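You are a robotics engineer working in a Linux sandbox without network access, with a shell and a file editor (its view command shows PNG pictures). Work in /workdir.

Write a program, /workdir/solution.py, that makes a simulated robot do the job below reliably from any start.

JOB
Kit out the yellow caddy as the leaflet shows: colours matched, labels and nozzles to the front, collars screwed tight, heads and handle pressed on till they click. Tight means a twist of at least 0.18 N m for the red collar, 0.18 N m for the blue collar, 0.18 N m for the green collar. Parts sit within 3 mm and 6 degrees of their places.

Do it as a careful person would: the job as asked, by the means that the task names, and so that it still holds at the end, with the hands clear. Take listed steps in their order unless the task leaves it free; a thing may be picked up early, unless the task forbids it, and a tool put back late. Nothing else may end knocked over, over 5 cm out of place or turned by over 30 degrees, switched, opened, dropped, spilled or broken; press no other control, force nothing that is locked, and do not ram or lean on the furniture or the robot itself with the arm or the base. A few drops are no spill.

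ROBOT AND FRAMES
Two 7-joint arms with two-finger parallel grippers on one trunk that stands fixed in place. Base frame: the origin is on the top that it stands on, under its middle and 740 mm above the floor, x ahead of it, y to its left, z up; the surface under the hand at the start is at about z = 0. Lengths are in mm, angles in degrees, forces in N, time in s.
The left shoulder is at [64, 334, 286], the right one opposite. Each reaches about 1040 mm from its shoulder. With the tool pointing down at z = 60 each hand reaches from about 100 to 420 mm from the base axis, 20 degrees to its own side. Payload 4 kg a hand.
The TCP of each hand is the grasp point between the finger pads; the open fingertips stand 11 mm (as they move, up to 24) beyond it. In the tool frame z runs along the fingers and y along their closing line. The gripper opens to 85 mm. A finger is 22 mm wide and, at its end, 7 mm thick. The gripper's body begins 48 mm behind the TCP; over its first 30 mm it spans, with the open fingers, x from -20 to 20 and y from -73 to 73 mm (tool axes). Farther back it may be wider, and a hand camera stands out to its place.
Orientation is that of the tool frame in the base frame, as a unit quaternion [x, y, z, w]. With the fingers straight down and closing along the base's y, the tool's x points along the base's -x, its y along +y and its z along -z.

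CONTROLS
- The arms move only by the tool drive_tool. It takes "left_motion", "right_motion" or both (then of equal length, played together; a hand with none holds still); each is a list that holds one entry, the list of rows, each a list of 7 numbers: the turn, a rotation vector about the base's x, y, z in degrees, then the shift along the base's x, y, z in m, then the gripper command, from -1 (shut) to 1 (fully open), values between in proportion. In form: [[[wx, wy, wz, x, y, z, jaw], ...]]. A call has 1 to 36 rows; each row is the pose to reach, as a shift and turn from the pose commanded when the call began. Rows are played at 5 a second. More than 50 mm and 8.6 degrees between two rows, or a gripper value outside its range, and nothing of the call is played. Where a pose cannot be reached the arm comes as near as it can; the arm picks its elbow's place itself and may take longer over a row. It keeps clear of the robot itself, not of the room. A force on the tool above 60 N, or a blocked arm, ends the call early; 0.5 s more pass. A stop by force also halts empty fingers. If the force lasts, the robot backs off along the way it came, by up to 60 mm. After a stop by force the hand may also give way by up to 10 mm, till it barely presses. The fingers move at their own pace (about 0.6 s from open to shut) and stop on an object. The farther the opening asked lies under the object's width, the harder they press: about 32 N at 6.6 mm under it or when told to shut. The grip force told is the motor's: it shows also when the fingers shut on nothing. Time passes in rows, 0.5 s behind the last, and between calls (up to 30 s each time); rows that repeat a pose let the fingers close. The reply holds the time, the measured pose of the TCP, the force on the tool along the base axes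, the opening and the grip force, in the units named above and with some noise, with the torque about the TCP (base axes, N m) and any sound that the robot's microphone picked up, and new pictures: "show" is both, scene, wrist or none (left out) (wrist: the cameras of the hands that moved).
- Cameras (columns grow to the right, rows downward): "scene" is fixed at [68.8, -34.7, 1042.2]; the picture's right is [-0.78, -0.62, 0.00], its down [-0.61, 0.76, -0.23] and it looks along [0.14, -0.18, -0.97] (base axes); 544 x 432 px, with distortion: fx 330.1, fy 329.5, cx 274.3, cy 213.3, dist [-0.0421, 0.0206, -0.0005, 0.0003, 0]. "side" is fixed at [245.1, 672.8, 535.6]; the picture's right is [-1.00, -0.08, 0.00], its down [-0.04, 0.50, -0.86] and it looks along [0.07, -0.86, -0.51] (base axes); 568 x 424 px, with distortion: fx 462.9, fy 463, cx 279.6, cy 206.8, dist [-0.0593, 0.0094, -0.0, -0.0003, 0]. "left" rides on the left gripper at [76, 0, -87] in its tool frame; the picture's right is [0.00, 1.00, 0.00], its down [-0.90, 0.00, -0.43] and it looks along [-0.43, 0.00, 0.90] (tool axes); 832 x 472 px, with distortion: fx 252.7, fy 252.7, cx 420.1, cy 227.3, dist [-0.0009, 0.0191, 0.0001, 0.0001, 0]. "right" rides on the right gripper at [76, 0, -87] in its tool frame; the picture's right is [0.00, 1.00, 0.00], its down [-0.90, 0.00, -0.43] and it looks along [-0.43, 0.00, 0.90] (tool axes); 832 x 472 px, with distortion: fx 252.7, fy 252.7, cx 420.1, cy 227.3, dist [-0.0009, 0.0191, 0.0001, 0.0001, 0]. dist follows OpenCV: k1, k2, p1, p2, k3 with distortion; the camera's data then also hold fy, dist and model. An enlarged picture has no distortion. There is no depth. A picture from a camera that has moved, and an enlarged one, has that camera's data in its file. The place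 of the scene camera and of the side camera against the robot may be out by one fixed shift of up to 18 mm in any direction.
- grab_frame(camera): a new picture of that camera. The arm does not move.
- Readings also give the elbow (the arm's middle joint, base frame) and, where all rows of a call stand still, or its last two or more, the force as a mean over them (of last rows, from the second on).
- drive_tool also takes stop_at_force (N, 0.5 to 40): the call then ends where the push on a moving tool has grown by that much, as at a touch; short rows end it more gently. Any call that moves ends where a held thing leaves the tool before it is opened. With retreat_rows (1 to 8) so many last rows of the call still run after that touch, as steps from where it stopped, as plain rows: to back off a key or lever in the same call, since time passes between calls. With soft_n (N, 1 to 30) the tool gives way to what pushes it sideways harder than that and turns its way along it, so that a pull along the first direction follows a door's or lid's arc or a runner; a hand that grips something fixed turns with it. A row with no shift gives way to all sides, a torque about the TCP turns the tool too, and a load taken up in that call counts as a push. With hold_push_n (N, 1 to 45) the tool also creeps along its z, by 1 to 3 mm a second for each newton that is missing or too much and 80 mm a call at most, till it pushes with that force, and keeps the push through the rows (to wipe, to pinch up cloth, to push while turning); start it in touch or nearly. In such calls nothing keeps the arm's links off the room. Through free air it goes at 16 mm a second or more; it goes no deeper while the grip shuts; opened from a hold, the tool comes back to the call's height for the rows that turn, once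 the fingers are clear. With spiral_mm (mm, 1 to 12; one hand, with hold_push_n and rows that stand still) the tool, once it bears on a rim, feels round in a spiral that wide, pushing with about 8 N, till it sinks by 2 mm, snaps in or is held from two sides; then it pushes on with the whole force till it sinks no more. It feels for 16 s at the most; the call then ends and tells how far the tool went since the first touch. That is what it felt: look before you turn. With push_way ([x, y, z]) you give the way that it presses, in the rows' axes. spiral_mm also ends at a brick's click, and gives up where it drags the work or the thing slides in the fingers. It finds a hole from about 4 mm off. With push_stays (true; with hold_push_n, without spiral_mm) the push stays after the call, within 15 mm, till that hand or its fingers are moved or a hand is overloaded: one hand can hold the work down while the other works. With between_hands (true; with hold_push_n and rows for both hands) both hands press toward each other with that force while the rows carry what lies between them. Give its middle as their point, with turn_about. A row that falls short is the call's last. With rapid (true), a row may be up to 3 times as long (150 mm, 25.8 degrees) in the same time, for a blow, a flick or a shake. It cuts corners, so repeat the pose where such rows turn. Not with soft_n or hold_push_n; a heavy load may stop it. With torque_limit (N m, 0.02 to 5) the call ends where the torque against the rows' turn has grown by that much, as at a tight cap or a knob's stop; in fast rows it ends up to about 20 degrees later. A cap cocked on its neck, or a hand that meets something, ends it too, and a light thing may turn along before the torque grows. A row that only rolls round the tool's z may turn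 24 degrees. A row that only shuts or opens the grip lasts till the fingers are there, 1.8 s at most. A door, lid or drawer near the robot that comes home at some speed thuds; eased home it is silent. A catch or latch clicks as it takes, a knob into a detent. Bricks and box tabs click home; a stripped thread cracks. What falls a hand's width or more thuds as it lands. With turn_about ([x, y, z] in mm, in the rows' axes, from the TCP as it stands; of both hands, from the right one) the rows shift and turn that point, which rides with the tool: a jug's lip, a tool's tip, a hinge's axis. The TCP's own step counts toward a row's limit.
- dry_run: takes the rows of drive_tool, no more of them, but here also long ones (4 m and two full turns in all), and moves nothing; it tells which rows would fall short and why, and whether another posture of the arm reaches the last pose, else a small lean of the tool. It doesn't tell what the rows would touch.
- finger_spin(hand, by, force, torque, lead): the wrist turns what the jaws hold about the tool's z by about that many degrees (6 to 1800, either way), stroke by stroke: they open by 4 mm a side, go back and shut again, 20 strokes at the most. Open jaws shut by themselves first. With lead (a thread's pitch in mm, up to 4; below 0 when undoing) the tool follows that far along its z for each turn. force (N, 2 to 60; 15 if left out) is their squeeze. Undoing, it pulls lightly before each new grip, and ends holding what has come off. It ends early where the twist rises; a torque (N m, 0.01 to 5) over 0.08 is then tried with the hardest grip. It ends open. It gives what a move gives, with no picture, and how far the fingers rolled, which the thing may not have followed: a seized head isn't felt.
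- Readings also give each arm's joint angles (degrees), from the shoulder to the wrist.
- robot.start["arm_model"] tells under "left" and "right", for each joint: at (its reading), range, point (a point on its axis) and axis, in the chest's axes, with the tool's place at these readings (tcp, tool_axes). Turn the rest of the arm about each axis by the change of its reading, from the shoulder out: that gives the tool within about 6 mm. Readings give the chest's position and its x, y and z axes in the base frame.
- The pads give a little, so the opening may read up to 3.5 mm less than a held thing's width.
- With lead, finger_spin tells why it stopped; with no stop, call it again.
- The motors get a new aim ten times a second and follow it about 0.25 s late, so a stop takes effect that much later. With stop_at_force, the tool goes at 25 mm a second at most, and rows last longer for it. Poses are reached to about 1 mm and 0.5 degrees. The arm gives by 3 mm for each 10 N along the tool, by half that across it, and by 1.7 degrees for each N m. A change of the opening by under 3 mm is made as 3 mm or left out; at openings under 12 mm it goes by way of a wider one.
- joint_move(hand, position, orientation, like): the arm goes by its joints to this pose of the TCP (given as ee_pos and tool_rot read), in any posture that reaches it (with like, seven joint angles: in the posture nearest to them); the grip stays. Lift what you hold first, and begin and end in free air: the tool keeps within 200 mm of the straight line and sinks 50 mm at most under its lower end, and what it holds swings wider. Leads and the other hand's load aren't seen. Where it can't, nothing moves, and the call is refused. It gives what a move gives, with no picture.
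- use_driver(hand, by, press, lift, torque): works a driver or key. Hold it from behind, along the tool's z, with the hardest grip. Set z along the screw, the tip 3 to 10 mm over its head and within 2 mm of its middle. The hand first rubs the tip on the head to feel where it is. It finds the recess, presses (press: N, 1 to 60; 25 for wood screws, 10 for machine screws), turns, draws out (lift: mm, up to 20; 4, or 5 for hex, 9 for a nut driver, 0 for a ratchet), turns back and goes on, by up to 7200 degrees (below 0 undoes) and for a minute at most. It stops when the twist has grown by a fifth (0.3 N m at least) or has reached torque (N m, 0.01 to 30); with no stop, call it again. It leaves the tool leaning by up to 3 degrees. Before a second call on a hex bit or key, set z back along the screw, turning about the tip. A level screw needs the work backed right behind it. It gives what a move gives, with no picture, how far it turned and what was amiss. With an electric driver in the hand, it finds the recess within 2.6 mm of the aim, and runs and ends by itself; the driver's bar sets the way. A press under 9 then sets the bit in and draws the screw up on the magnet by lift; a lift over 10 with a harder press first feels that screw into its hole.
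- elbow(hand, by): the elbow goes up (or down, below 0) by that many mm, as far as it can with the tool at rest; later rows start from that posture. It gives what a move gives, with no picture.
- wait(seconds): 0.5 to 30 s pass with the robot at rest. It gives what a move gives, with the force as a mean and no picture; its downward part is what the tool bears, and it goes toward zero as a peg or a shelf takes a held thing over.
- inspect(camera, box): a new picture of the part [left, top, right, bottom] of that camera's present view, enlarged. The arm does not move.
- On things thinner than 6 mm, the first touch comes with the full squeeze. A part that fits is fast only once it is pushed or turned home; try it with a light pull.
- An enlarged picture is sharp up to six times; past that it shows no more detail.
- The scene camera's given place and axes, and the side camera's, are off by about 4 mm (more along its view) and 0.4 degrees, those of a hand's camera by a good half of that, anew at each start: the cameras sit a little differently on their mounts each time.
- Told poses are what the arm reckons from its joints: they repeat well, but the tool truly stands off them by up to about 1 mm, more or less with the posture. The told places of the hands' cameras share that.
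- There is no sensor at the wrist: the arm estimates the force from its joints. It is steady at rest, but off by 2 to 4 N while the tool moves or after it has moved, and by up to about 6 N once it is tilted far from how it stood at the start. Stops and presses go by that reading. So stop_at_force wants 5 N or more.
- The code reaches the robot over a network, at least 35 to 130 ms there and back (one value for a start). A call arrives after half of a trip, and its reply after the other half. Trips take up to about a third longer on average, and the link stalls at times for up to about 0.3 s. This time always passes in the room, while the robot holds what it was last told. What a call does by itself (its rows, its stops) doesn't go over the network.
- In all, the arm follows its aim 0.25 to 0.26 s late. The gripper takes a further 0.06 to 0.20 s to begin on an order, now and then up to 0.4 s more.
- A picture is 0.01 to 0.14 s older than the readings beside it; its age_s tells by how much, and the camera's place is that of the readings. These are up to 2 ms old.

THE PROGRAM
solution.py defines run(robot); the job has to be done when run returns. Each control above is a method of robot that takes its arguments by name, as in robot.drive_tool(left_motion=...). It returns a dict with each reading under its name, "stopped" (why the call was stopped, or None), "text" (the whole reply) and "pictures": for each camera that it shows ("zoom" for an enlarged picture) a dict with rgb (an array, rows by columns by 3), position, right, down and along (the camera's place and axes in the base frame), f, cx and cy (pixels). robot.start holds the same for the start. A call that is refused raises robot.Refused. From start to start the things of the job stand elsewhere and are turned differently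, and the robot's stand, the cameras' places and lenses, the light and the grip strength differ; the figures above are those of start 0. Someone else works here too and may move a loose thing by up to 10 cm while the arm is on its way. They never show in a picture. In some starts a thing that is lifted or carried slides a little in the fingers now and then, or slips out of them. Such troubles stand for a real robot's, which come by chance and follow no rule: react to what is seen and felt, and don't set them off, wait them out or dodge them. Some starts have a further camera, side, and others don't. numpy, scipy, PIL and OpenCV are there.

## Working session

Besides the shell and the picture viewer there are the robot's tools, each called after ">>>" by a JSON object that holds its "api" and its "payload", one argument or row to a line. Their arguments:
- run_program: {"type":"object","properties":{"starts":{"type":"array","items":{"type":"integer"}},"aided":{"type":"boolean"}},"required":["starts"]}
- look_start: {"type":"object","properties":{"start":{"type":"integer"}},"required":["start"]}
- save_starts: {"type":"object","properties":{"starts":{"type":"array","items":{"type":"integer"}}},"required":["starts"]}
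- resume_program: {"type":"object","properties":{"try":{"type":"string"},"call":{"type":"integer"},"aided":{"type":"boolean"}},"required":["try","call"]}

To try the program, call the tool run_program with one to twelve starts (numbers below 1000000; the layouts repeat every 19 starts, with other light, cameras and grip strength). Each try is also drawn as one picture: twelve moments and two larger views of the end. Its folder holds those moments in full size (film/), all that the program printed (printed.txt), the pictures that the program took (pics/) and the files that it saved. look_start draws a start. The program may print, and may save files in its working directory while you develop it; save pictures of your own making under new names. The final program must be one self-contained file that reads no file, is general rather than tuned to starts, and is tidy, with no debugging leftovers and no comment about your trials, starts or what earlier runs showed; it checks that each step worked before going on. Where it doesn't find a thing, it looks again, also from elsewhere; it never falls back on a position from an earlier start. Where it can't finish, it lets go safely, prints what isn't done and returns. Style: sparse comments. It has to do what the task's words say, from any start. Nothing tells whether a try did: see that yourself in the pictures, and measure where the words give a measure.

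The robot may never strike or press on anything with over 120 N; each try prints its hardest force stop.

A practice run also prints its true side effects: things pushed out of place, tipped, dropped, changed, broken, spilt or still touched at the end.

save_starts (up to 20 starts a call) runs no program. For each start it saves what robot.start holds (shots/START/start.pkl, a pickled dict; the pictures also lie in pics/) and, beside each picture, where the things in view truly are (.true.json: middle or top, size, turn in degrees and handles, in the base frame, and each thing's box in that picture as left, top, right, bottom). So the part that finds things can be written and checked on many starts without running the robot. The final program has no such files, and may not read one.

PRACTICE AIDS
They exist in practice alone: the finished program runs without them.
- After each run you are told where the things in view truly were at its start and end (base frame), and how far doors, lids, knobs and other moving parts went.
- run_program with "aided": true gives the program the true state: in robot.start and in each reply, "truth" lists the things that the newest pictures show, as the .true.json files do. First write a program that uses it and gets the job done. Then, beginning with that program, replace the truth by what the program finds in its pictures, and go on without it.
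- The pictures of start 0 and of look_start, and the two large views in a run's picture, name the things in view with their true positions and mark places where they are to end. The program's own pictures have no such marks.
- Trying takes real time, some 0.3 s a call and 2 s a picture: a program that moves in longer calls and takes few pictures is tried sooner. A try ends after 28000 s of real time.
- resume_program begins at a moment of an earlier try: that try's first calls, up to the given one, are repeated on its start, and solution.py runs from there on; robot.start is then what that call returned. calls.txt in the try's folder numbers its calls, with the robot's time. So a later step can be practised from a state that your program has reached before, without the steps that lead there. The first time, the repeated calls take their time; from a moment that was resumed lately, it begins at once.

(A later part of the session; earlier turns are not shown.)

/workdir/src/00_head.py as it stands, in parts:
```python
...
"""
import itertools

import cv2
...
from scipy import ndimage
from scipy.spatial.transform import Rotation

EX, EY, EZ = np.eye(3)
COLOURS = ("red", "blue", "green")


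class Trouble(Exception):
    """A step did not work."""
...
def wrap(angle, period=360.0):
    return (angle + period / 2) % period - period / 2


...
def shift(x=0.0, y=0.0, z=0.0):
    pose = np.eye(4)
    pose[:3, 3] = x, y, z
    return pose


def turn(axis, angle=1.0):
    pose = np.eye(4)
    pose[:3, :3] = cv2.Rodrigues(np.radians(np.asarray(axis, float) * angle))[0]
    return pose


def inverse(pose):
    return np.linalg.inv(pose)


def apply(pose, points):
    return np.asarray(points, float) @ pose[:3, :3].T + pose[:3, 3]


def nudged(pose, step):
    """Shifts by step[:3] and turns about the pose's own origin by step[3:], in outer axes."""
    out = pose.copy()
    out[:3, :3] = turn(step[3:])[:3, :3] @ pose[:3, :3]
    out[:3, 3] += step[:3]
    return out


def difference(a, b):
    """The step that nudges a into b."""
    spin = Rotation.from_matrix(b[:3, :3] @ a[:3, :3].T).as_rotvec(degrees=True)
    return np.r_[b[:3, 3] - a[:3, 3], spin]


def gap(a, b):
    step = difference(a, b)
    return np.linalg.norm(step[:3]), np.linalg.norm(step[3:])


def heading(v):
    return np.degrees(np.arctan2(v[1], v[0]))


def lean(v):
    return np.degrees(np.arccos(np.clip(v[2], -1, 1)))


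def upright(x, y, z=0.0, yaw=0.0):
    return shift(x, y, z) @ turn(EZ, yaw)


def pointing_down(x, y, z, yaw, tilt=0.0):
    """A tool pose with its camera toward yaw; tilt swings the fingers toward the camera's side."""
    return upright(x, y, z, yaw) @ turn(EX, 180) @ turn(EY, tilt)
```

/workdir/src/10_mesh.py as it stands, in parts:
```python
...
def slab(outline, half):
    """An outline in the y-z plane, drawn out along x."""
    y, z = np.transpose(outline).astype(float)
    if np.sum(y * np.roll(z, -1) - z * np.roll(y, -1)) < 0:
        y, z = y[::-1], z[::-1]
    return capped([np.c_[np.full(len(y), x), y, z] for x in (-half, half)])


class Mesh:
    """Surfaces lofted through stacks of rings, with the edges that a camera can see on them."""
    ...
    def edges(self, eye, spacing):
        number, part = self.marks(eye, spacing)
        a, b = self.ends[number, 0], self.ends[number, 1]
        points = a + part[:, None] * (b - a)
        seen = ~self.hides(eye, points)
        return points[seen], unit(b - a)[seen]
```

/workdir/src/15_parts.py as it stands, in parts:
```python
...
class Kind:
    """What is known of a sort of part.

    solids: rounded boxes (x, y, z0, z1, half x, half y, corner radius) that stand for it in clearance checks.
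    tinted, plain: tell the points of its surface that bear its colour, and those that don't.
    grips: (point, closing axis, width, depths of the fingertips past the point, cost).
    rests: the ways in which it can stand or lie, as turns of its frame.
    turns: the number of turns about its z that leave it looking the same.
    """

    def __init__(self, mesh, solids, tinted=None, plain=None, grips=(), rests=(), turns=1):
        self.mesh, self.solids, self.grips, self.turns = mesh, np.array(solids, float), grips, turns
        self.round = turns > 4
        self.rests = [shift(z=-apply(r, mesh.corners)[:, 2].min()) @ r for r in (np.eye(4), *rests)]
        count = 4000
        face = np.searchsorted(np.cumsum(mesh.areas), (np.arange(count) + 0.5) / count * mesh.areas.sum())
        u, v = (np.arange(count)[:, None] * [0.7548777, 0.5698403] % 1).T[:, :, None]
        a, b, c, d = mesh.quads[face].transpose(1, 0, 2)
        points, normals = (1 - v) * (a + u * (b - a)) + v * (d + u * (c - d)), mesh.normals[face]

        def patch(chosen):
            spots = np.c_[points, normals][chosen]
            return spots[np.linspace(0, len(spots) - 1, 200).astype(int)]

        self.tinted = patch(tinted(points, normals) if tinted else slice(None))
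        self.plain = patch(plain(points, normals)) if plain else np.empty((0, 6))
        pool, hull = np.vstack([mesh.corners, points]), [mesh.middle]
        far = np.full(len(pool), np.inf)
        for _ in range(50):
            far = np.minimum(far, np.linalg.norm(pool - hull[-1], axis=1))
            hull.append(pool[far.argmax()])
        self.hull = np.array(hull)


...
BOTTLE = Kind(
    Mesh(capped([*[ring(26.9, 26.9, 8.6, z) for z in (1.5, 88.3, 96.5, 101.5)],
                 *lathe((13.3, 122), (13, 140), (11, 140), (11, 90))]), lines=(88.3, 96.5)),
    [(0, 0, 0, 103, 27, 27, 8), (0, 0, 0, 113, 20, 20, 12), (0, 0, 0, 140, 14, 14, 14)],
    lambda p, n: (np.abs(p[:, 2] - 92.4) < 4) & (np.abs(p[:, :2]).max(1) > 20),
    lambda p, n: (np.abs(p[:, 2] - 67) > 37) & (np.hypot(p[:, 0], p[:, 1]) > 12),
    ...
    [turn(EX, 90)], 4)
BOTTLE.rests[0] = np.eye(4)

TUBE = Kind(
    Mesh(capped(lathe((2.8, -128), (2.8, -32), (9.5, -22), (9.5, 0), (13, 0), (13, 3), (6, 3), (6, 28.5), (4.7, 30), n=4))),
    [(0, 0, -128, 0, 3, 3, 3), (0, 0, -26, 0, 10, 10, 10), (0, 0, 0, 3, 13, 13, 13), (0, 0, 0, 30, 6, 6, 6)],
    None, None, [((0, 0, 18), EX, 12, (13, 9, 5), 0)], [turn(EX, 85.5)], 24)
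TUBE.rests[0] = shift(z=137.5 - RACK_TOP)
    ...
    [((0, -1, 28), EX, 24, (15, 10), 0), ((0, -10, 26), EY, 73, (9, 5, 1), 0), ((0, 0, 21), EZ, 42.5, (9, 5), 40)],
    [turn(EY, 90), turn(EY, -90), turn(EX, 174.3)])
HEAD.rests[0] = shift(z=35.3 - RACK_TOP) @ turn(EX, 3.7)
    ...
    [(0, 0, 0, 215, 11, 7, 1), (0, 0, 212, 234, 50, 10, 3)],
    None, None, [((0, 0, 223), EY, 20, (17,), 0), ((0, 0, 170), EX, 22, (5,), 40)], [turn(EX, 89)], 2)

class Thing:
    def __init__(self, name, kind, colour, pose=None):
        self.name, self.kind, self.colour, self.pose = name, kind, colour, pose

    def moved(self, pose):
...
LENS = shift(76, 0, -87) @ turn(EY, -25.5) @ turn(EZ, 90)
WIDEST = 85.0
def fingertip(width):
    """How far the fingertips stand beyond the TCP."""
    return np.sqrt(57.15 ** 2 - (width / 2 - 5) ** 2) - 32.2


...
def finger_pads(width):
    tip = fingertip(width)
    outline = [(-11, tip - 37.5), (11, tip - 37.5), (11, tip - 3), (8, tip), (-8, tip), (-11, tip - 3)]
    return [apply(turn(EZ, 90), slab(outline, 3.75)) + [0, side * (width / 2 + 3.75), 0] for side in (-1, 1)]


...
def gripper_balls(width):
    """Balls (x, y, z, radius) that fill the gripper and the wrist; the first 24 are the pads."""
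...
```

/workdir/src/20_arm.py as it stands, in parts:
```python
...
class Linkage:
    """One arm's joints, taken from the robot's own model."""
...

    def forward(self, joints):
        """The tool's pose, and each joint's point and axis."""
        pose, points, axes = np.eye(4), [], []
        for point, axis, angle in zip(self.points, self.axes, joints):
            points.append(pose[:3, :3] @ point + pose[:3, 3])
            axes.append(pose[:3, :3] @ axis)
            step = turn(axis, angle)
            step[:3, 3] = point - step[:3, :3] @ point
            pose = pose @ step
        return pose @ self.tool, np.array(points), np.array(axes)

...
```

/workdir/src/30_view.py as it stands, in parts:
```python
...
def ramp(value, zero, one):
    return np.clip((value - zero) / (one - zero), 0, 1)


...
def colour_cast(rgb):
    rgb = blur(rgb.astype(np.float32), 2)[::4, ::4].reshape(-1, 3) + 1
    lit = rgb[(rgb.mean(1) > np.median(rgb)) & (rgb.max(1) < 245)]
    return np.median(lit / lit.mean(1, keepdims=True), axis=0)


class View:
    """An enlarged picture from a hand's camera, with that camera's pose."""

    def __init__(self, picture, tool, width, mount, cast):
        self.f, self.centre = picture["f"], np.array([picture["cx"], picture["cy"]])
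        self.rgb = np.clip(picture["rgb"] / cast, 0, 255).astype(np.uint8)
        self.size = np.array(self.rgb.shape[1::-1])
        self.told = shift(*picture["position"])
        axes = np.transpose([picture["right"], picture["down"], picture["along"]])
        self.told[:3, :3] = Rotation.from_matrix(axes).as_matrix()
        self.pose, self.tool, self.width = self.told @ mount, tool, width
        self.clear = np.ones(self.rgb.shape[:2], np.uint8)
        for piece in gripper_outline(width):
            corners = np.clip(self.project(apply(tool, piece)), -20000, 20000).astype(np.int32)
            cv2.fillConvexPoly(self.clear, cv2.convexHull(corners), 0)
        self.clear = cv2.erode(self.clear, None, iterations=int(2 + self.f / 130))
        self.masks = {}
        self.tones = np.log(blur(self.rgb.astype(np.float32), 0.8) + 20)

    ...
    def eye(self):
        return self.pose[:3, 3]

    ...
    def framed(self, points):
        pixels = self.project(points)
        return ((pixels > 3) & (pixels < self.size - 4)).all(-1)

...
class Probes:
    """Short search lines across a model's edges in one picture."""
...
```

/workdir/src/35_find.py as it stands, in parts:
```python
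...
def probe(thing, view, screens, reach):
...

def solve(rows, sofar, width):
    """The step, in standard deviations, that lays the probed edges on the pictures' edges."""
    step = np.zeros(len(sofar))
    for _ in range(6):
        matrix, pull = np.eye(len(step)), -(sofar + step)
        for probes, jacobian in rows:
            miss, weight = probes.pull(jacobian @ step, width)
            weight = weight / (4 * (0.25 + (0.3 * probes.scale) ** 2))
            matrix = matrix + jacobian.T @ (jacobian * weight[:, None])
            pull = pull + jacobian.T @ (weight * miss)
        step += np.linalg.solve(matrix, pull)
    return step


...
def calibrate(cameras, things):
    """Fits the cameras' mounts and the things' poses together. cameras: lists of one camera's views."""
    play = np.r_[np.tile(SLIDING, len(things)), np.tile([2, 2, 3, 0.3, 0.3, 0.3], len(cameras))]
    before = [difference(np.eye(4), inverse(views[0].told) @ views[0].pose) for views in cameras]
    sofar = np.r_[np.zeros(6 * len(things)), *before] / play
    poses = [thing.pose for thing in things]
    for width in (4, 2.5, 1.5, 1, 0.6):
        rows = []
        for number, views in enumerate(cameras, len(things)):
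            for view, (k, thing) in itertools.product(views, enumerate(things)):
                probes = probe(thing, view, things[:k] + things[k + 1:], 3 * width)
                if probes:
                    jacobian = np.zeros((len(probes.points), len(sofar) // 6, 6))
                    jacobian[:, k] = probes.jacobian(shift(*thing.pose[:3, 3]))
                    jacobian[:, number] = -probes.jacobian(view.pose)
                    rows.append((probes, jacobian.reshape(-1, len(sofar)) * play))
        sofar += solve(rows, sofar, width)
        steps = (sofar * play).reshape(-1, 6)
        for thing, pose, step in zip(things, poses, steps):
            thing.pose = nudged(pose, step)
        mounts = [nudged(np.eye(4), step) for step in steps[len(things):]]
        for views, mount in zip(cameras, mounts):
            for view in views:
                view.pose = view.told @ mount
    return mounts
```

```bash
cd /workdir && python3 - <<'E'
s=open('src/20_arm.py').read()
s=s[:s.index('    def forward')]+'''    def joints(self, poses):
        """The joint angles that reach these poses with the elbow up."""
        upper, fore, hand = self.lengths
        wrist = poses[:, :3, 3] - hand * poses[:, :3, 2] - self.shoulder
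        span = np.linalg.norm(wrist, axis=1)
        bend = np.arccos(np.clip((span ** 2 - upper ** 2 - fore ** 2) / (2 * upper * fore), -1, 1))
        swing = np.arctan2(wrist[:, 1], wrist[:, 0])
        bow = np.arccos(wrist[:, 2] / span) - np.arctan2(fore * np.sin(bend), upper + fore * np.cos(bend))
        forearm = Rotation.from_euler("ZY", np.c_[swing, bow + bend]).inv().as_matrix()
        rest = forearm @ poses[:, :3, :3] @ self.tool[:3, :3].T
        side = np.where(rest[:, 0, 2] < 0, -1, 1)
        angles = (swing, bow, 0 * bow, bend, np.arctan2(side * rest[:, 1, 2], side * rest[:, 0, 2]),
                  side * np.arccos(np.clip(rest[:, 2, 2], -1, 1)), np.arctan2(side * rest[:, 2, 1], -side * rest[:, 2, 0]))
        return np.degrees(np.transpose(angles)) * self.signs

    def strain(self, joints):
        """A cost that grows toward the joints' limits."""
        spare = np.minimum(joints - self.low - [40, 5, 0, 12, 0, 3, 10], self.high - joints - [40, 5, 0, 2, 0, 2, 10])
        cost = 20 * (ramp(spare, np.array([30, 10, 1, 8, 1, 6, 20]), 0) ** 2).sum(-1) + (joints[..., 4] / 25) ** 2
        return cost + NEVER * (spare.min(-1) < 0)
'''
open('src/20_arm.py','w').write(s)
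s=open('src/00_head.py').read()
s=s.replace('COLOURS = ("red", "blue", "green")\n','COLOURS = ("red", "blue", "green")\nNEVER = 1e4\n')
s=s.replace('''def apply(pose, points):
    return np.asarray(points, float) @ pose[:3, :3].T + pose[:3, 3]
''','''def apply(pose, points):
    return np.asarray(points, float) @ pose[:3, :3].T + pose[:3, 3]


def apply_each(poses, points):
    return points @ poses[:, :3, :3].transpose(0, 2, 1) + poses[:, None, :3, 3]
''').replace("np.clip(v[2], -1, 1)","np.clip(v[..., 2], -1, 1)")
s+='''

def line(start, goal, pace):
    """Poses along the straight way, pace apart at most."""
    step = difference(start, goal)
    count = int(max(np.linalg.norm(step[:3]) / pace, np.linalg.norm(step[3:]) / 7.5)) + 1
    return [nudged(start, step * (k + 1) / count) for k in range(count)]
'''
open('src/00_head.py','w').write(s)
s=open('src/15_parts.py').read()
s=s.replace("slab(outline, 3.75)) + [0, side * (width / 2 + 3.75), 0]","slab(outline, 3.3)) + [0, side * (width / 2 + 3.3), 0]")
s=s.replace("BOTTLE.rests[0] = np.eye(4)\n","BOTTLE.rests[0] = np.eye(4)\nLABEL = np.array([(x, -27, z, *-EY) for x in range(-14, 15, 2) for z in range(73, 85, 2)], float)\n")
s=s.replace("((0, 0, 170), EX, 22, (5,), 40)","((0, 0, 160), EX, 22, (5, 2), 40)")
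open('src/15_parts.py','w').write(s)
s=open('src/30_view.py').read()
s=s.replace('''        self.told = shift(*picture["position"])
        axes = np.transpose([picture["right"], picture["down"], picture["along"]])
        self.told[:3, :3] = Rotation.from_matrix(axes).as_matrix()
        self.pose, self.tool, self.width = self.told @ mount, tool, width
''','''        self.told, self.tool, self.width = camera_pose(picture), tool, width
        self.pose = self.told @ mount
''').replace('''class View:''','''def camera_pose(picture):
    pose = shift(*picture["position"])
    pose[:3, :3] = Rotation.from_matrix(np.transpose([picture[axis] for axis in ("right", "down", "along")])).as_matrix()
    return pose


class View:''')
open('src/30_view.py','w').write(s)
s=open('src/35_find.py').read()
a=s.index('        for number, views in enumerate(cameras, len(things)):'); b=s.index('        sofar += solve(rows, sofar, width)\n        steps')
s=s[:a]+'''        for number, views in enumerate(cameras, len(things)):
            for view in views:
                found = [probe(thing, view, things[:k] + things[k + 1:], 3 * width) for k, thing in enumerate(things)]
                for k, probes in enumerate([*found, probe_pads(view, 3 * width)]):
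                    if probes:
                        jacobian = np.zeros((len(probes.points), len(sofar) // 6, 6))
                        jacobian[:, number] = -probes.jacobian(view.pose)
                        if k < len(things):
                            jacobian[:, k] = probes.jacobian(shift(*things[k].pose[:3, 3]))
                        rows.append((probes, jacobian.reshape(-1, len(sofar)) * play))
'''+s[b:]
s=s.replace('''def solve(''','''def probe_pads(view, reach):
    points, ways = Mesh(*finger_pads(view.width)).edges(apply(inverse(view.tool), view.eye), 1.0)
    points = apply(view.tool, points)
    return Probes(view, points, ways @ view.tool[:3, :3].T, reach) if view.framed(points).all() else None


def solve(''').replace("for width in (4, 2.5, 1.5, 1, 0.6):","for width in (5, 3, 2, 1.3, 0.8, 0.5):")
open('src/35_find.py','w').write(s)
E
cat > src/40_hand.py <<'E'


# ---------------------------------------------------------------- the hands

class Hand:
    def __init__(self, robot, side):
        self.robot, self.side = robot, side
        chest = shift(*robot.start["chest position"])
        self.linkage = Linkage(robot.start["arm_model"][side], chest)
        self.held = self.hold = None
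        self.read(robot.start)
        self.jaw = min(self.width, WIDEST)
        self.picture = robot.start["pictures"].get(side) or robot.grab_frame(camera=side)["pictures"][side]
        self.lens = inverse(self.pose) @ camera_pose(self.picture)
        self.mount, self.cast = np.eye(4), colour_cast(self.picture["rgb"])
        self.home = pointing_down(370, self.linkage.shoulder[1], 420, 0, -10)

    def read(self, reply):
        self.pose = shift(*reply[f"{self.side}_ee_pos"])
        self.pose[:3, :3] = Rotation.from_quat(reply[f"{self.side}_tool_rot"]).as_matrix()
        self.width, self.joints, self.elbow, self.force = (
            np.array(reply[f"{self.side}_{name}"], float) for name in ("width", "joint angles", "elbow", "force"))
        if self.held and self.width < 5:
            thing, self.held = self.held, None
            thing.lose(self.pose[:3, 3])
            raise Trouble(f"the {thing.name} slipped out")
        if self.held:
            self.held.pose = self.pose @ self.hold
        return reply

    def play(self, poses, start=None, **options):
        steps = [difference(self.pose if start is None else start, pose) for pose in poses]
        rows = [[*step[3:].tolist(), *(step[:3] / 1000).tolist(), float(2 * self.jaw / WIDEST - 1)] for step in steps]
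        return self.read(self.robot.drive_tool(**{f"{self.side}_motion": [rows]}, **options))

    def follow(self, poses):
        """Goes through poses in free air."""
        start = self.pose
        for part in np.array_split(np.array(poses), 1 + (len(poses) - 1) // 22):
            reply = self.play(part, start)
            start = part[-1]
            if reply["stopped"] or max(gap(self.pose, start)) > 8:
                raise Trouble(f"the {self.side} hand fell short ({reply['stopped']})")

    def settle(self, goal, within=0.5):
        for _ in range(3):
            distance, angle = gap(self.pose, goal)
            if distance < within and angle < 0.6 * within:
                break
            self.play(line(self.pose, goal, 10))

    def feel(self, goal, force, pace=5.0):
        """Goes slowly toward goal. Tells whether it touched something."""
        return bool(self.play(line(self.pose, goal, max(pace, gap(self.pose, goal)[0] / 35)), stop_at_force=force)["stopped"])

    def swing(self, goal):
        self.read(self.robot.joint_move(
            hand=self.side, position=goal[:3, 3].tolist(), like=self.linkage.joints(goal[None])[0].tolist(),
            orientation=Rotation.from_matrix(goal[:3, :3]).as_quat().tolist()))

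    def grip(self, width):
        self.jaw = min(width, WIDEST)
        if abs(self.jaw - self.width) > 2:
            self.play([self.pose])

    def enlarge(self, left, top, width):
        height, full = self.picture["rgb"].shape[:2]
        size = np.round(np.array([full, height]) * np.clip(width / full, 1 / 6, 1))
        corner = np.clip(np.round([left, top]), 0, [full, height] - size)
        box = np.r_[corner, corner + size].astype(int).tolist()
        picture = self.robot.inspect(camera=self.side, box=box)["pictures"]["zoom"]
        return View(picture, camera_pose(picture) @ inverse(self.lens), self.width, self.mount, self.cast)

    def snap(self, point, radius):
        """A picture of what lies within radius of a point."""
        x, y, z = apply(inverse(self.pose @ self.lens), point)
        scale = self.picture["f"] / max(z, 50)
        return self.enlarge(self.picture["cx"] + scale * (x - 1.76 * radius), self.picture["cy"] + scale * (y - radius),
                            scale * 3.52 * radius)

    def panorama(self):
        full = self.picture["rgb"].shape[1]
        return [self.enlarge(left * full, top * full, 0.53 * full) for left, top in ((0, 0), (0.47, 0), (0.235, 0.24))]
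E
cat > src/45_plan.py <<'E'


# ---------------------------------------------------------------- planning

HOVER, SKY = 70.0, 320.0


def distances(points, solids, overhangs=True):
    """From points to the nearest of some rounded boxes; without overhangs, the boxes reach down to the ground."""
    nearest = np.full(points.shape[:-1], np.inf, np.float32)
    for x, y, z0, z1, hx, hy, r in solids:
        u, v = np.abs(points[..., 0] - x) - hx + r, np.abs(points[..., 1] - y) - hy + r
        flat = np.hypot(np.maximum(u, 0), np.maximum(v, 0)) + np.minimum(np.maximum(u, v), 0) - r
        tall = np.maximum(points[..., 2] - z1, z0 - points[..., 2]) if overhangs else points[..., 2] - z1
        nearest = np.minimum(nearest, np.hypot(np.maximum(flat, 0), np.maximum(tall, 0)) + np.minimum(np.maximum(flat, tall), 0))
    return nearest


def tightness(clearance, margin):
    return 30 * ramp(clearance, margin, 0) ** 2 + (clearance < 1) * (NEVER - 100 * np.minimum(clearance, 1))


@functools.cache
def grasps(kind):
    """The ways to take a part: tool poses in its frame, its widths there, the openings to come with, costs."""
    found = []
    for point, axis, width, depths, cost in kind.grips:
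        square = np.eye(4)
        down = -EZ if abs(axis[2]) < 0.5 else EX
        square[:3, :3] = np.c_[np.cross(axis, down), axis, down]
        for rank, depth in enumerate(depths):
            poses = np.array([shift(*point) @ turn(axis, tilt) @ square @ turn(EZ, side) @ shift(z=depth - fingertip(width))
                              for tilt in np.arange(0, 360, 7.5) for side in (0, 180)])
            for spare, extra in ((16, 0), (8, 25)):
                opening = min(width + spare, WIDEST)
                balls = np.vstack([gripper_balls(width)[24:], *(gripper_balls(opening) - [0, 0, z, 0] for z in (0, 12, 25, 40))])
                clearance = (distances(apply_each(poses, balls[:, :3]), kind.solids) - balls[:, 3]).min(1)
                found += [(pose, width, opening, cost + extra + 12 * rank + tightness(room, 3.5))
                          for pose, room in zip(poses, clearance) if room >= 1]
    return tuple(map(np.array, zip(*found)))


def likenesses(kind, pose):
    """The poses that put a part in the same place, as far as the job is concerned."""
    if kind.round and lean(pose[:3, 2]) > 2:
        pose = pose @ turn(EZ, heading(pose[2]) + 90)
    count = 1 if kind is BOTTLE else kind.turns
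    return np.array([pose @ turn(EZ, 360 * k / count) for k in range(count)])


def limb(start, end, radius):
    pose = shift(*start)
    pose[:3, :3] = Rotation.align_vectors([end - start], [EZ])[0].as_matrix()
    return pose, [(0, 0, -radius, np.linalg.norm(end - start) + radius, radius, radius, radius)]


class Bench:
    """Finds room for the hands among the known things."""

    def __init__(self, hands, things):
        self.hands, self.things = hands, things
        self.ground = np.array([hand.linkage.shoulder[:2] + corner for hand in hands for corner in ((-150, -70), (-150, 70))])
        self.sides = np.array([hand.pose[1, 3] + side for hand in hands for side in (-75, 75)])
        self.fence = np.array([[0.0, 0.0, 0.0]])

    def others(self, *things):
        return [thing for thing in self.things if thing.pose is not None and thing not in things]

    def widen(self):
        """The ground among the job's things is known to be free; what lies beyond is kept at a distance."""
        self.ground = np.vstack([self.ground, *(apply(thing.pose, thing.kind.hull)[:, :2] for thing in self.others())])
        self.fence = ConvexHull(self.ground).equations

    def crowding(self, poses, balls, margin, skip=()):
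        """The cost of these balls' nearness to the table, the things and the unknown, at each pose."""
        points, radii = apply_each(poses, balls[:, :3]).astype(np.float32), balls[:, 3]
        cost = tightness((points[..., 2] - radii).min(1), margin)
        low, high = (points - radii[:, None]).min(1) - margin, (points + radii[:, None]).max(1) + margin
        for thing in self.others(*skip):
            corners = apply(thing.pose, thing.kind.mesh.corners)
            near = (low < corners.max(0)).all(1) & (high > corners.min(0))[:, :2].all(1)
            if near.any():
                away = distances(apply(inverse(thing.pose), points[near]), thing.kind.solids, lean(thing.pose[:3, 2]) > 10)
                cost[near] += tightness((away - radii).min(1), margin)
        beyond = (points[..., :2] @ self.fence[:, :2].T + self.fence[:, 2]).max(2)
        sunk = (np.minimum(1.3 * beyond, 270) + 1.6 * radii - points[..., 2]) * (beyond > 0)
        sides = np.r_[self.sides, self.ground[:, 1]]
        wide = np.maximum(sides.min() - low[:, 1], high[:, 1] - sides.max()) - margin
        return cost + (np.maximum(sunk.max(1), 0) / 8) ** 2 + (np.maximum(wide - 20, 0) / 8) ** 2

    def awkwardness(self, hand, poses, parked=True):
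        """The cost of the arm's strain and of the hand's nearness to the rest of the robot, at each pose."""
        other = self.hands[hand is self.hands[0]]
        tool = other.home if parked else other.pose
        parts = [(np.eye(4), [(0, 0, 0, 135, 68, 68, 68), (-25, 0, 0, 900, 60, 50, 40),
                              *((*each.linkage.shoulder[:2], 0, 350, 62, 62, 62) for each in self.hands)]),
                 (tool, [(0, 0, -370, -90, 65, 65, 65), (0, 0, -100, 35, 35, 85, 10), (60, 0, -185, -65, 55, 62, 20)])]
        if not parked:
            parts += [limb(other.linkage.shoulder, other.elbow, 65), limb(other.elbow, apply(tool, -310 * EZ), 60)]
        balls = gripper_balls(WIDEST)[24:]
        points = apply_each(poses, balls[:, :3])
        cost = hand.linkage.strain(hand.linkage.joints(poses))
        for pose, solids in parts:
            cost += tightness((distances(apply(inverse(pose), points), solids) - balls[:, 3]).min(1), 30)
        return cost

    def grasp_costs(self, hand, thing, pose, wanted):
        """For each of the wanted grasps of a thing at a pose: its cost, and the best tool pose for it."""
        local, _, openings, _ = grasps(thing.kind)
        tools = likenesses(thing.kind, pose)[:, None] @ local
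        tilt = lean(-tools[..., :3, 2])
        cost = (tilt / 8) ** 2 + tilt / 3 + 400 * tools[..., 2, 1] ** 2
        cost += NEVER * (~wanted | (tilt > 80) | (np.abs(tools[..., 2, 1]) > 0.36))
        lift = shift(z=max(190 - apply(pose, thing.kind.hull)[:, 2].min(), 50))
        for above, back in ((np.eye(4), 0), (lift, 0), (np.eye(4), HOVER)):
            live = cost < NEVER
            if live.any():
                cost[live] += self.awkwardness(hand, above @ tools[live] @ shift(z=-back))
        for opening in np.unique(openings):
            balls = np.vstack([gripper_balls(opening), gripper_balls(opening - 8)[:24], gripper_balls(opening) - [0, 0, 30, 0],
                               gripper_balls(WIDEST) - [0, 0, HOVER, 0]])
            live = (cost < NEVER) & (openings == opening)
            if live.any():
                cost[live] += self.crowding(tools[live], balls, 7, [thing])
        best = cost.argmin(0), np.arange(len(local))
        return cost[best], tools[best]

    def transfer(self, thing, goal, shunned):
        """The best hand, grasp and tool pose to bring a thing to goal, or to a stop from which it can get there."""
        base = grasps(thing.kind)[3]
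        picks = {hand: self.grasp_costs(hand, thing, thing.pose, base < NEVER) for hand in self.hands}
        for hand, tool in shunned:
            picks[hand][0][np.abs(picks[hand][1] - tool)[:, :3, :3].max((1, 2)) < 0.15] += 60
        ends = {hand: self.grasp_costs(hand, thing, goal, base < NEVER)[0] for hand in self.hands}

        def cheapest(puts, extra, stop):
            return min(((cost.min() + extra, hand, cost.argmin(), picks[hand][1][cost.argmin()], stop)
                        for hand in self.hands for cost in [base + picks[hand][0] + puts[hand]]), key=lambda plan: plan[0])

        plans = [cheapest(ends, 0, None)]
        if plans[0][0] > 400:
            for stop in self.stops(thing):
                costs = {hand: self.grasp_costs(hand, thing, stop, np.minimum(picks[hand][0], ends[hand]) < NEVER)[0]
                         for hand in self.hands}
                plans.append(cheapest(costs, 50 + min((base + costs[hand] + ends[hand]).min() for hand in self.hands), stop))
        cost, *plan = min(plans, key=lambda plan: plan[0])
        if cost >= NEVER:
            raise Trouble(f"there is no room to take the {thing.name}")
        return plan

    def stops(self, thing, count=3):
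        """Poses in which a thing could be set down on the freest parts of the table."""
        spots = np.array([(x, y, 0.0) for x in range(140, 460, 20) for y in range(-500, 501, 20)])
        room = 25 - (spots[:, :2] @ self.fence[:, :2].T + self.fence[:, 2]).max(1)
        for other in self.others(thing):
            room = np.minimum(room, distances(apply(inverse(other.pose), spots), other.kind.solids))
        for base in (np.zeros(3), *(hand.linkage.shoulder for hand in self.hands)):
            room = np.minimum(room, np.linalg.norm((spots - base)[:, :2], axis=1) - 110)
        for _ in range(count):
            spot = spots[room.argmax()]
            room[np.linalg.norm(spots - spot, axis=1) < 100] = -np.inf
            for rest in thing.kind.rests[thing.kind.steady]:
                for yaw in range(0, 360, 360 if thing.kind.round and abs(rest[2, 2]) > 0.99 else 30):
                    pose = upright(*spot, yaw) @ shift(*-apply(rest, thing.kind.mesh.middle)[:2]) @ rest
                    hull = apply(pose, thing.kind.hull)
                    if all(distances(apply(inverse(o.pose), hull), o.kind.solids).min() > 12 for o in self.others(thing)):
                        yield pose

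    def route(self, hand, goal):
        """The cost and the poses of the best way across from above the hand to above goal."""
        start, centre = hand.pose, hand.linkage.shoulder[:2] @ [1, 1j]
        balls = gripper_balls(hand.width)
        if hand.held:
            hull = apply(hand.hold, hand.held.kind.hull)
            balls = np.vstack([balls, np.c_[hull, np.full(len(hull), 3)]])
        part = np.linspace(0, 1, 25)
        change = Rotation.from_matrix(goal[:3, :3] @ start[:3, :3].T)
        twist = wrap(2 * heading(change.as_quat()[:1:-1]))
        tipping = Rotation.from_rotvec(np.outer(part, (Rotation.from_euler("z", -twist, degrees=True) * change).as_rotvec()))
        a, b = (pose[:2, 3] @ [1, 1j] - centre for pose in (start, goal))
        tracks = a + part * (b - a), (abs(a) + part * (abs(b) - abs(a))) * np.exp(1j * (np.angle(a) + part * np.angle(b / a)))
        hang = [pose[2, 3] - (apply(pose, balls[:, :3])[:, 2] - balls[:, 3]).min() for pose in (start, goal)]
        routes = []
        for yaw, track, level in itertools.product((twist, twist - np.copysign(360, twist)), tracks, (0, 120, 170, 200, 225, 250, 285)):
            poses = np.array([turn(EZ, yaw * t) for t in part])
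            poses[:, :3, :3] = poses[:, :3, :3] @ tipping.as_matrix() @ start[:3, :3]
            heights = np.maximum([start[2, 3], goal[2, 3]], np.add(hang, level))
            poses[:, :3, 3] = np.c_[(track + centre).real, (track + centre).imag, np.linspace(*heights, len(part))]
            rolls = np.r_[hand.joints[6], hand.linkage.joints(poses)[:, 6]]
            if np.abs(np.diff(rolls)).max() < 200:
                cost = self.awkwardness(hand, poses[1:], False).max() + 3 * self.crowding(poses, balls, 40, [hand.held]).max()
                routes.append((cost + heights.sum() / 100 + abs(yaw) / 20, poses))
        return min(routes, key=lambda route: route[0], default=(np.inf, None))

    def viewpoint(self, point, bearing):
        """A hand and a pose from which it sees a point from about that side."""
        tries = list(itertools.product((200, 140), (0, -25, 25, -50, 50, -90, 90), (0, -70, 70, -100, 100), (0, -15, 15)))
        poses = np.array([shift(*point[:2]) @ turn(EZ, bearing + aside) @ shift(away)
                          @ pointing_down(0, 0, SKY, yaw, tilt) @ shift(-LENS[0, 3]) for away, aside, yaw, tilt in tries])
        cost = np.array([(200 - away) / 3 + (aside / 8) ** 2 + abs(tilt) for away, aside, _, tilt in tries])
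        cost += self.crowding(poses, gripper_balls(WIDEST), 40)
        costs = np.array([cost + self.awkwardness(hand, poses) + NEVER * bool(hand.held)
                          + np.abs(hand.linkage.joints(poses) - hand.joints)[:, 6] / 15
                          + np.linalg.norm(poses[:, :3, 3] - hand.pose[:3, 3], axis=1) / 40 for hand in self.hands])
        which, best = np.unravel_index(costs.argmin(), costs.shape)
        if costs[which, best] >= NEVER:
            raise Trouble("no hand can look there")
        return self.hands[which], poses[best]
E
python3 - <<'E'
s=open('/workdir/src/00_head.py').read()
s=s.replace("import itertools\n","import functools\nimport itertools\n").replace("from scipy.spatial.transform","from scipy.spatial import ConvexHull\nfrom scipy.spatial.transform")
open('/workdir/src/00_head.py','w').write(s)
s=open('/workdir/src/15_parts.py').read()
s=s.replace("rests=(), turns=1):","rests=(), turns=1, stands=True):").replace("        self.round = turns > 4\n","        self.round, self.steady = turns > 4, slice(0, 1) if stands else slice(1, 3)\n")
s=s.replace("leave it looking the same.\n","leave it looking the same.\n    stands: whether it stays upright without a holder.\n")
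s=s.replace("[turn(EX, 85.5)], 24)","[turn(EX, 85.5)], 24, False)").replace("turn(EX, 174.3)])","turn(EX, 174.3)], 1, False)").replace("[turn(EX, 89)], 2)","[turn(EX, 89)], 2, False)")
s=s.replace('''    def __init__(self, name, kind, colour, pose=None):
        self.name, self.kind, self.colour, self.pose = name, kind, colour, pose
''','''    """One part. seat is its place in the caddy's frame, base the part that takes it, pose None where unknown."""

    def __init__(self, name, kind, colour, pose=None, seat=None, base=None):
        self.name, self.kind, self.colour, self.pose = name, kind, colour, pose
        self.seat, self.base = seat, base
        self.aboard = self.done = False
        self.last_seen = None

    def lose(self, near=None):
        self.last_seen = self.middle if near is None else near
        self.pose, self.aboard, self.done = None, False, False
''')
open('/workdir/src/15_parts.py','w').write(s)
E
cat runs/007_start10/printed.txt | cut -c1-700 | sed -n 8,16p; grep -n -i "snap" -B3 -A2 runs/008_start10/printed.txt | cut -c1-220 | head -24; ls runs/008_start10/pics | head -5; head -3 runs/008_start10/calls.txt | cut -c1-200
```

```text
t199.4 left [287.5, 121.5, 229.7] F [-0.6, 0.9, -1.3] T [-0.22, -0.2, -0.01] w 34.8 39.2 []
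t200.2 left [286.8, 121.6, 212.2] F [-0.1, 1.7, 0.3] T [-0.3, -0.02, 0.17] w 34.8 39.7 []
    TRUE red collar [287.0, 122.0, 198.0] -90.0 0 [188.0, 209.0]
t205.8 left [287.5, 122.2, 168.2] F [-2.8, -0.4, 0.9] T [0.01, -0.36, -0.01] w 34.8 40.1 ["stopped in row 25 (left hand): FORCE's line, as far along as the tool got"]
    TRUE red collar [288.0, 122.0, 155.0] -90.0 0 [144.0, 165.0]
t266.3 left [287.0, 122.2, 159.9] F [-1.3, -1.6, -1.2] T [0.15, -0.19, 0.02] w 52.5 0.1 ['fingers rolled: 721.0', 'strokes: 6', 'stopped: the twist at the wrist rose to the torque asked for']
{'stopped': 'the twist at the wrist rose to the torque asked for', 'clock': 266.3, 'fingers rolled': 721.0, 'strokes': 6, 'pictures': {}} [-7.5, 25.9, -66.3, 122.9, 32.2, 50.3, 75.4]
    TRUE cleaning caddy [321.0, 29.0, 29.0] -92.0 0 [0.0, 57.0]
    TRUE red-banded sprayer bottle [287.0, 122.0, 82.0] -92.0 0 [12.0, 152.0]
14-    TRUE red trigger head [277.0, 122.0, 199.0] -92.0 1 [167.0, 231.0]
15-t509.6 right [287.3, 122.8, 212.0] F [1.1, -0.9, 3.3] T [0.18, -0.2, 0.1] w 24.1 40.0 ["stopped in row 11 (right hand): FORCE's line, as far along as the tool got"]
16-    TRUE red trigger head [278.0, 123.0, 185.0] -92.0 1 [153.0, 216.0]
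17:t514.6 right [286.5, 123.4, 195.7] F [-1.3, -2.6, 30.3] T [-0.13, -0.17, 0.28] w 24.1 39.8 ['heard: snap']
18-    TRUE red trigger head [277.0, 124.0, 169.0] -92.0 0 [138.0, 200.0]
19-t516.9 right [285.8, 124.4, 195.5] F [-0.4, -0.4, 1.7] T [0.15, -0.27, 0.19] w 49.9 0.1 []
--
34-    TRUE blue trigger head [274.0, 30.0, 200.0] -91.0 2 [168.0, 232.0]
35-t535.4 right [283.2, 30.0, 208.7] F [0.4, -1.1, 3.5] T [0.37, 0.18, 0.25] w 24.1 39.5 ["stopped in row 11 (right hand): FORCE's line, as far along as the tool got"]
36-    TRUE blue trigger head [274.0, 30.0, 183.0] -91.0 1 [151.0, 214.0]
37:t540.0 right [284.9, 31.1, 195.5] F [-3.7, -7.2, 32.1] T [0.18, 0.12, 0.2] w 24.1 40.1 ['heard: snap']
38-    TRUE blue trigger head [275.0, 31.0, 169.0] -92.0 2 [137.0, 202.0]
39-t542.0 right [284.6, 31.0, 195.8] F [-0.4, -1.7, 1.6] T [0.33, -0.12, 0.14] w 50.5 0.0 []
--
58-t563.2 right [280.8, -60.9, 260.0] F [-0.2, -1.3, 0.6] T [0.21, -0.14, 0.05] w 50.5 0.0 []
59-    TRUE green trigger head [270.0, -62.0, 184.0] -92.0 1 [153.0, 216.0]
60-t564.5 right [280.9, -61.0, 259.8] F [-0.1, -1.3, 0.6] T [0.22, -0.11, 0.04] w 0.0 31.4 []
61:t570.7 right [281.2, -61.0, 223.9] F [-2.1, 0.0, 4.7] T [0.06, -0.26, 0.27] w 0.0 31.4 ['heard: snap', "stopped in row 28 (right hand): FORCE's line, as far along as the tool got"]
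62-    TRUE green trigger head [270.0, -62.0, 169.0] -91.0 1 [138.0, 200.0]
63-t572.0 right [280.3, -61.8, 319.3] F [-2.0, -0.8, 0.3] T [0.24, -0.33, 0.1] w 0.0 31.7 []
205_side.json
205_side.png
206_right.json
206_right.png
208_right.json
1 12.0 s joint_move
2 13.0 s drive_tool
3 14.3 s drive_tool
```

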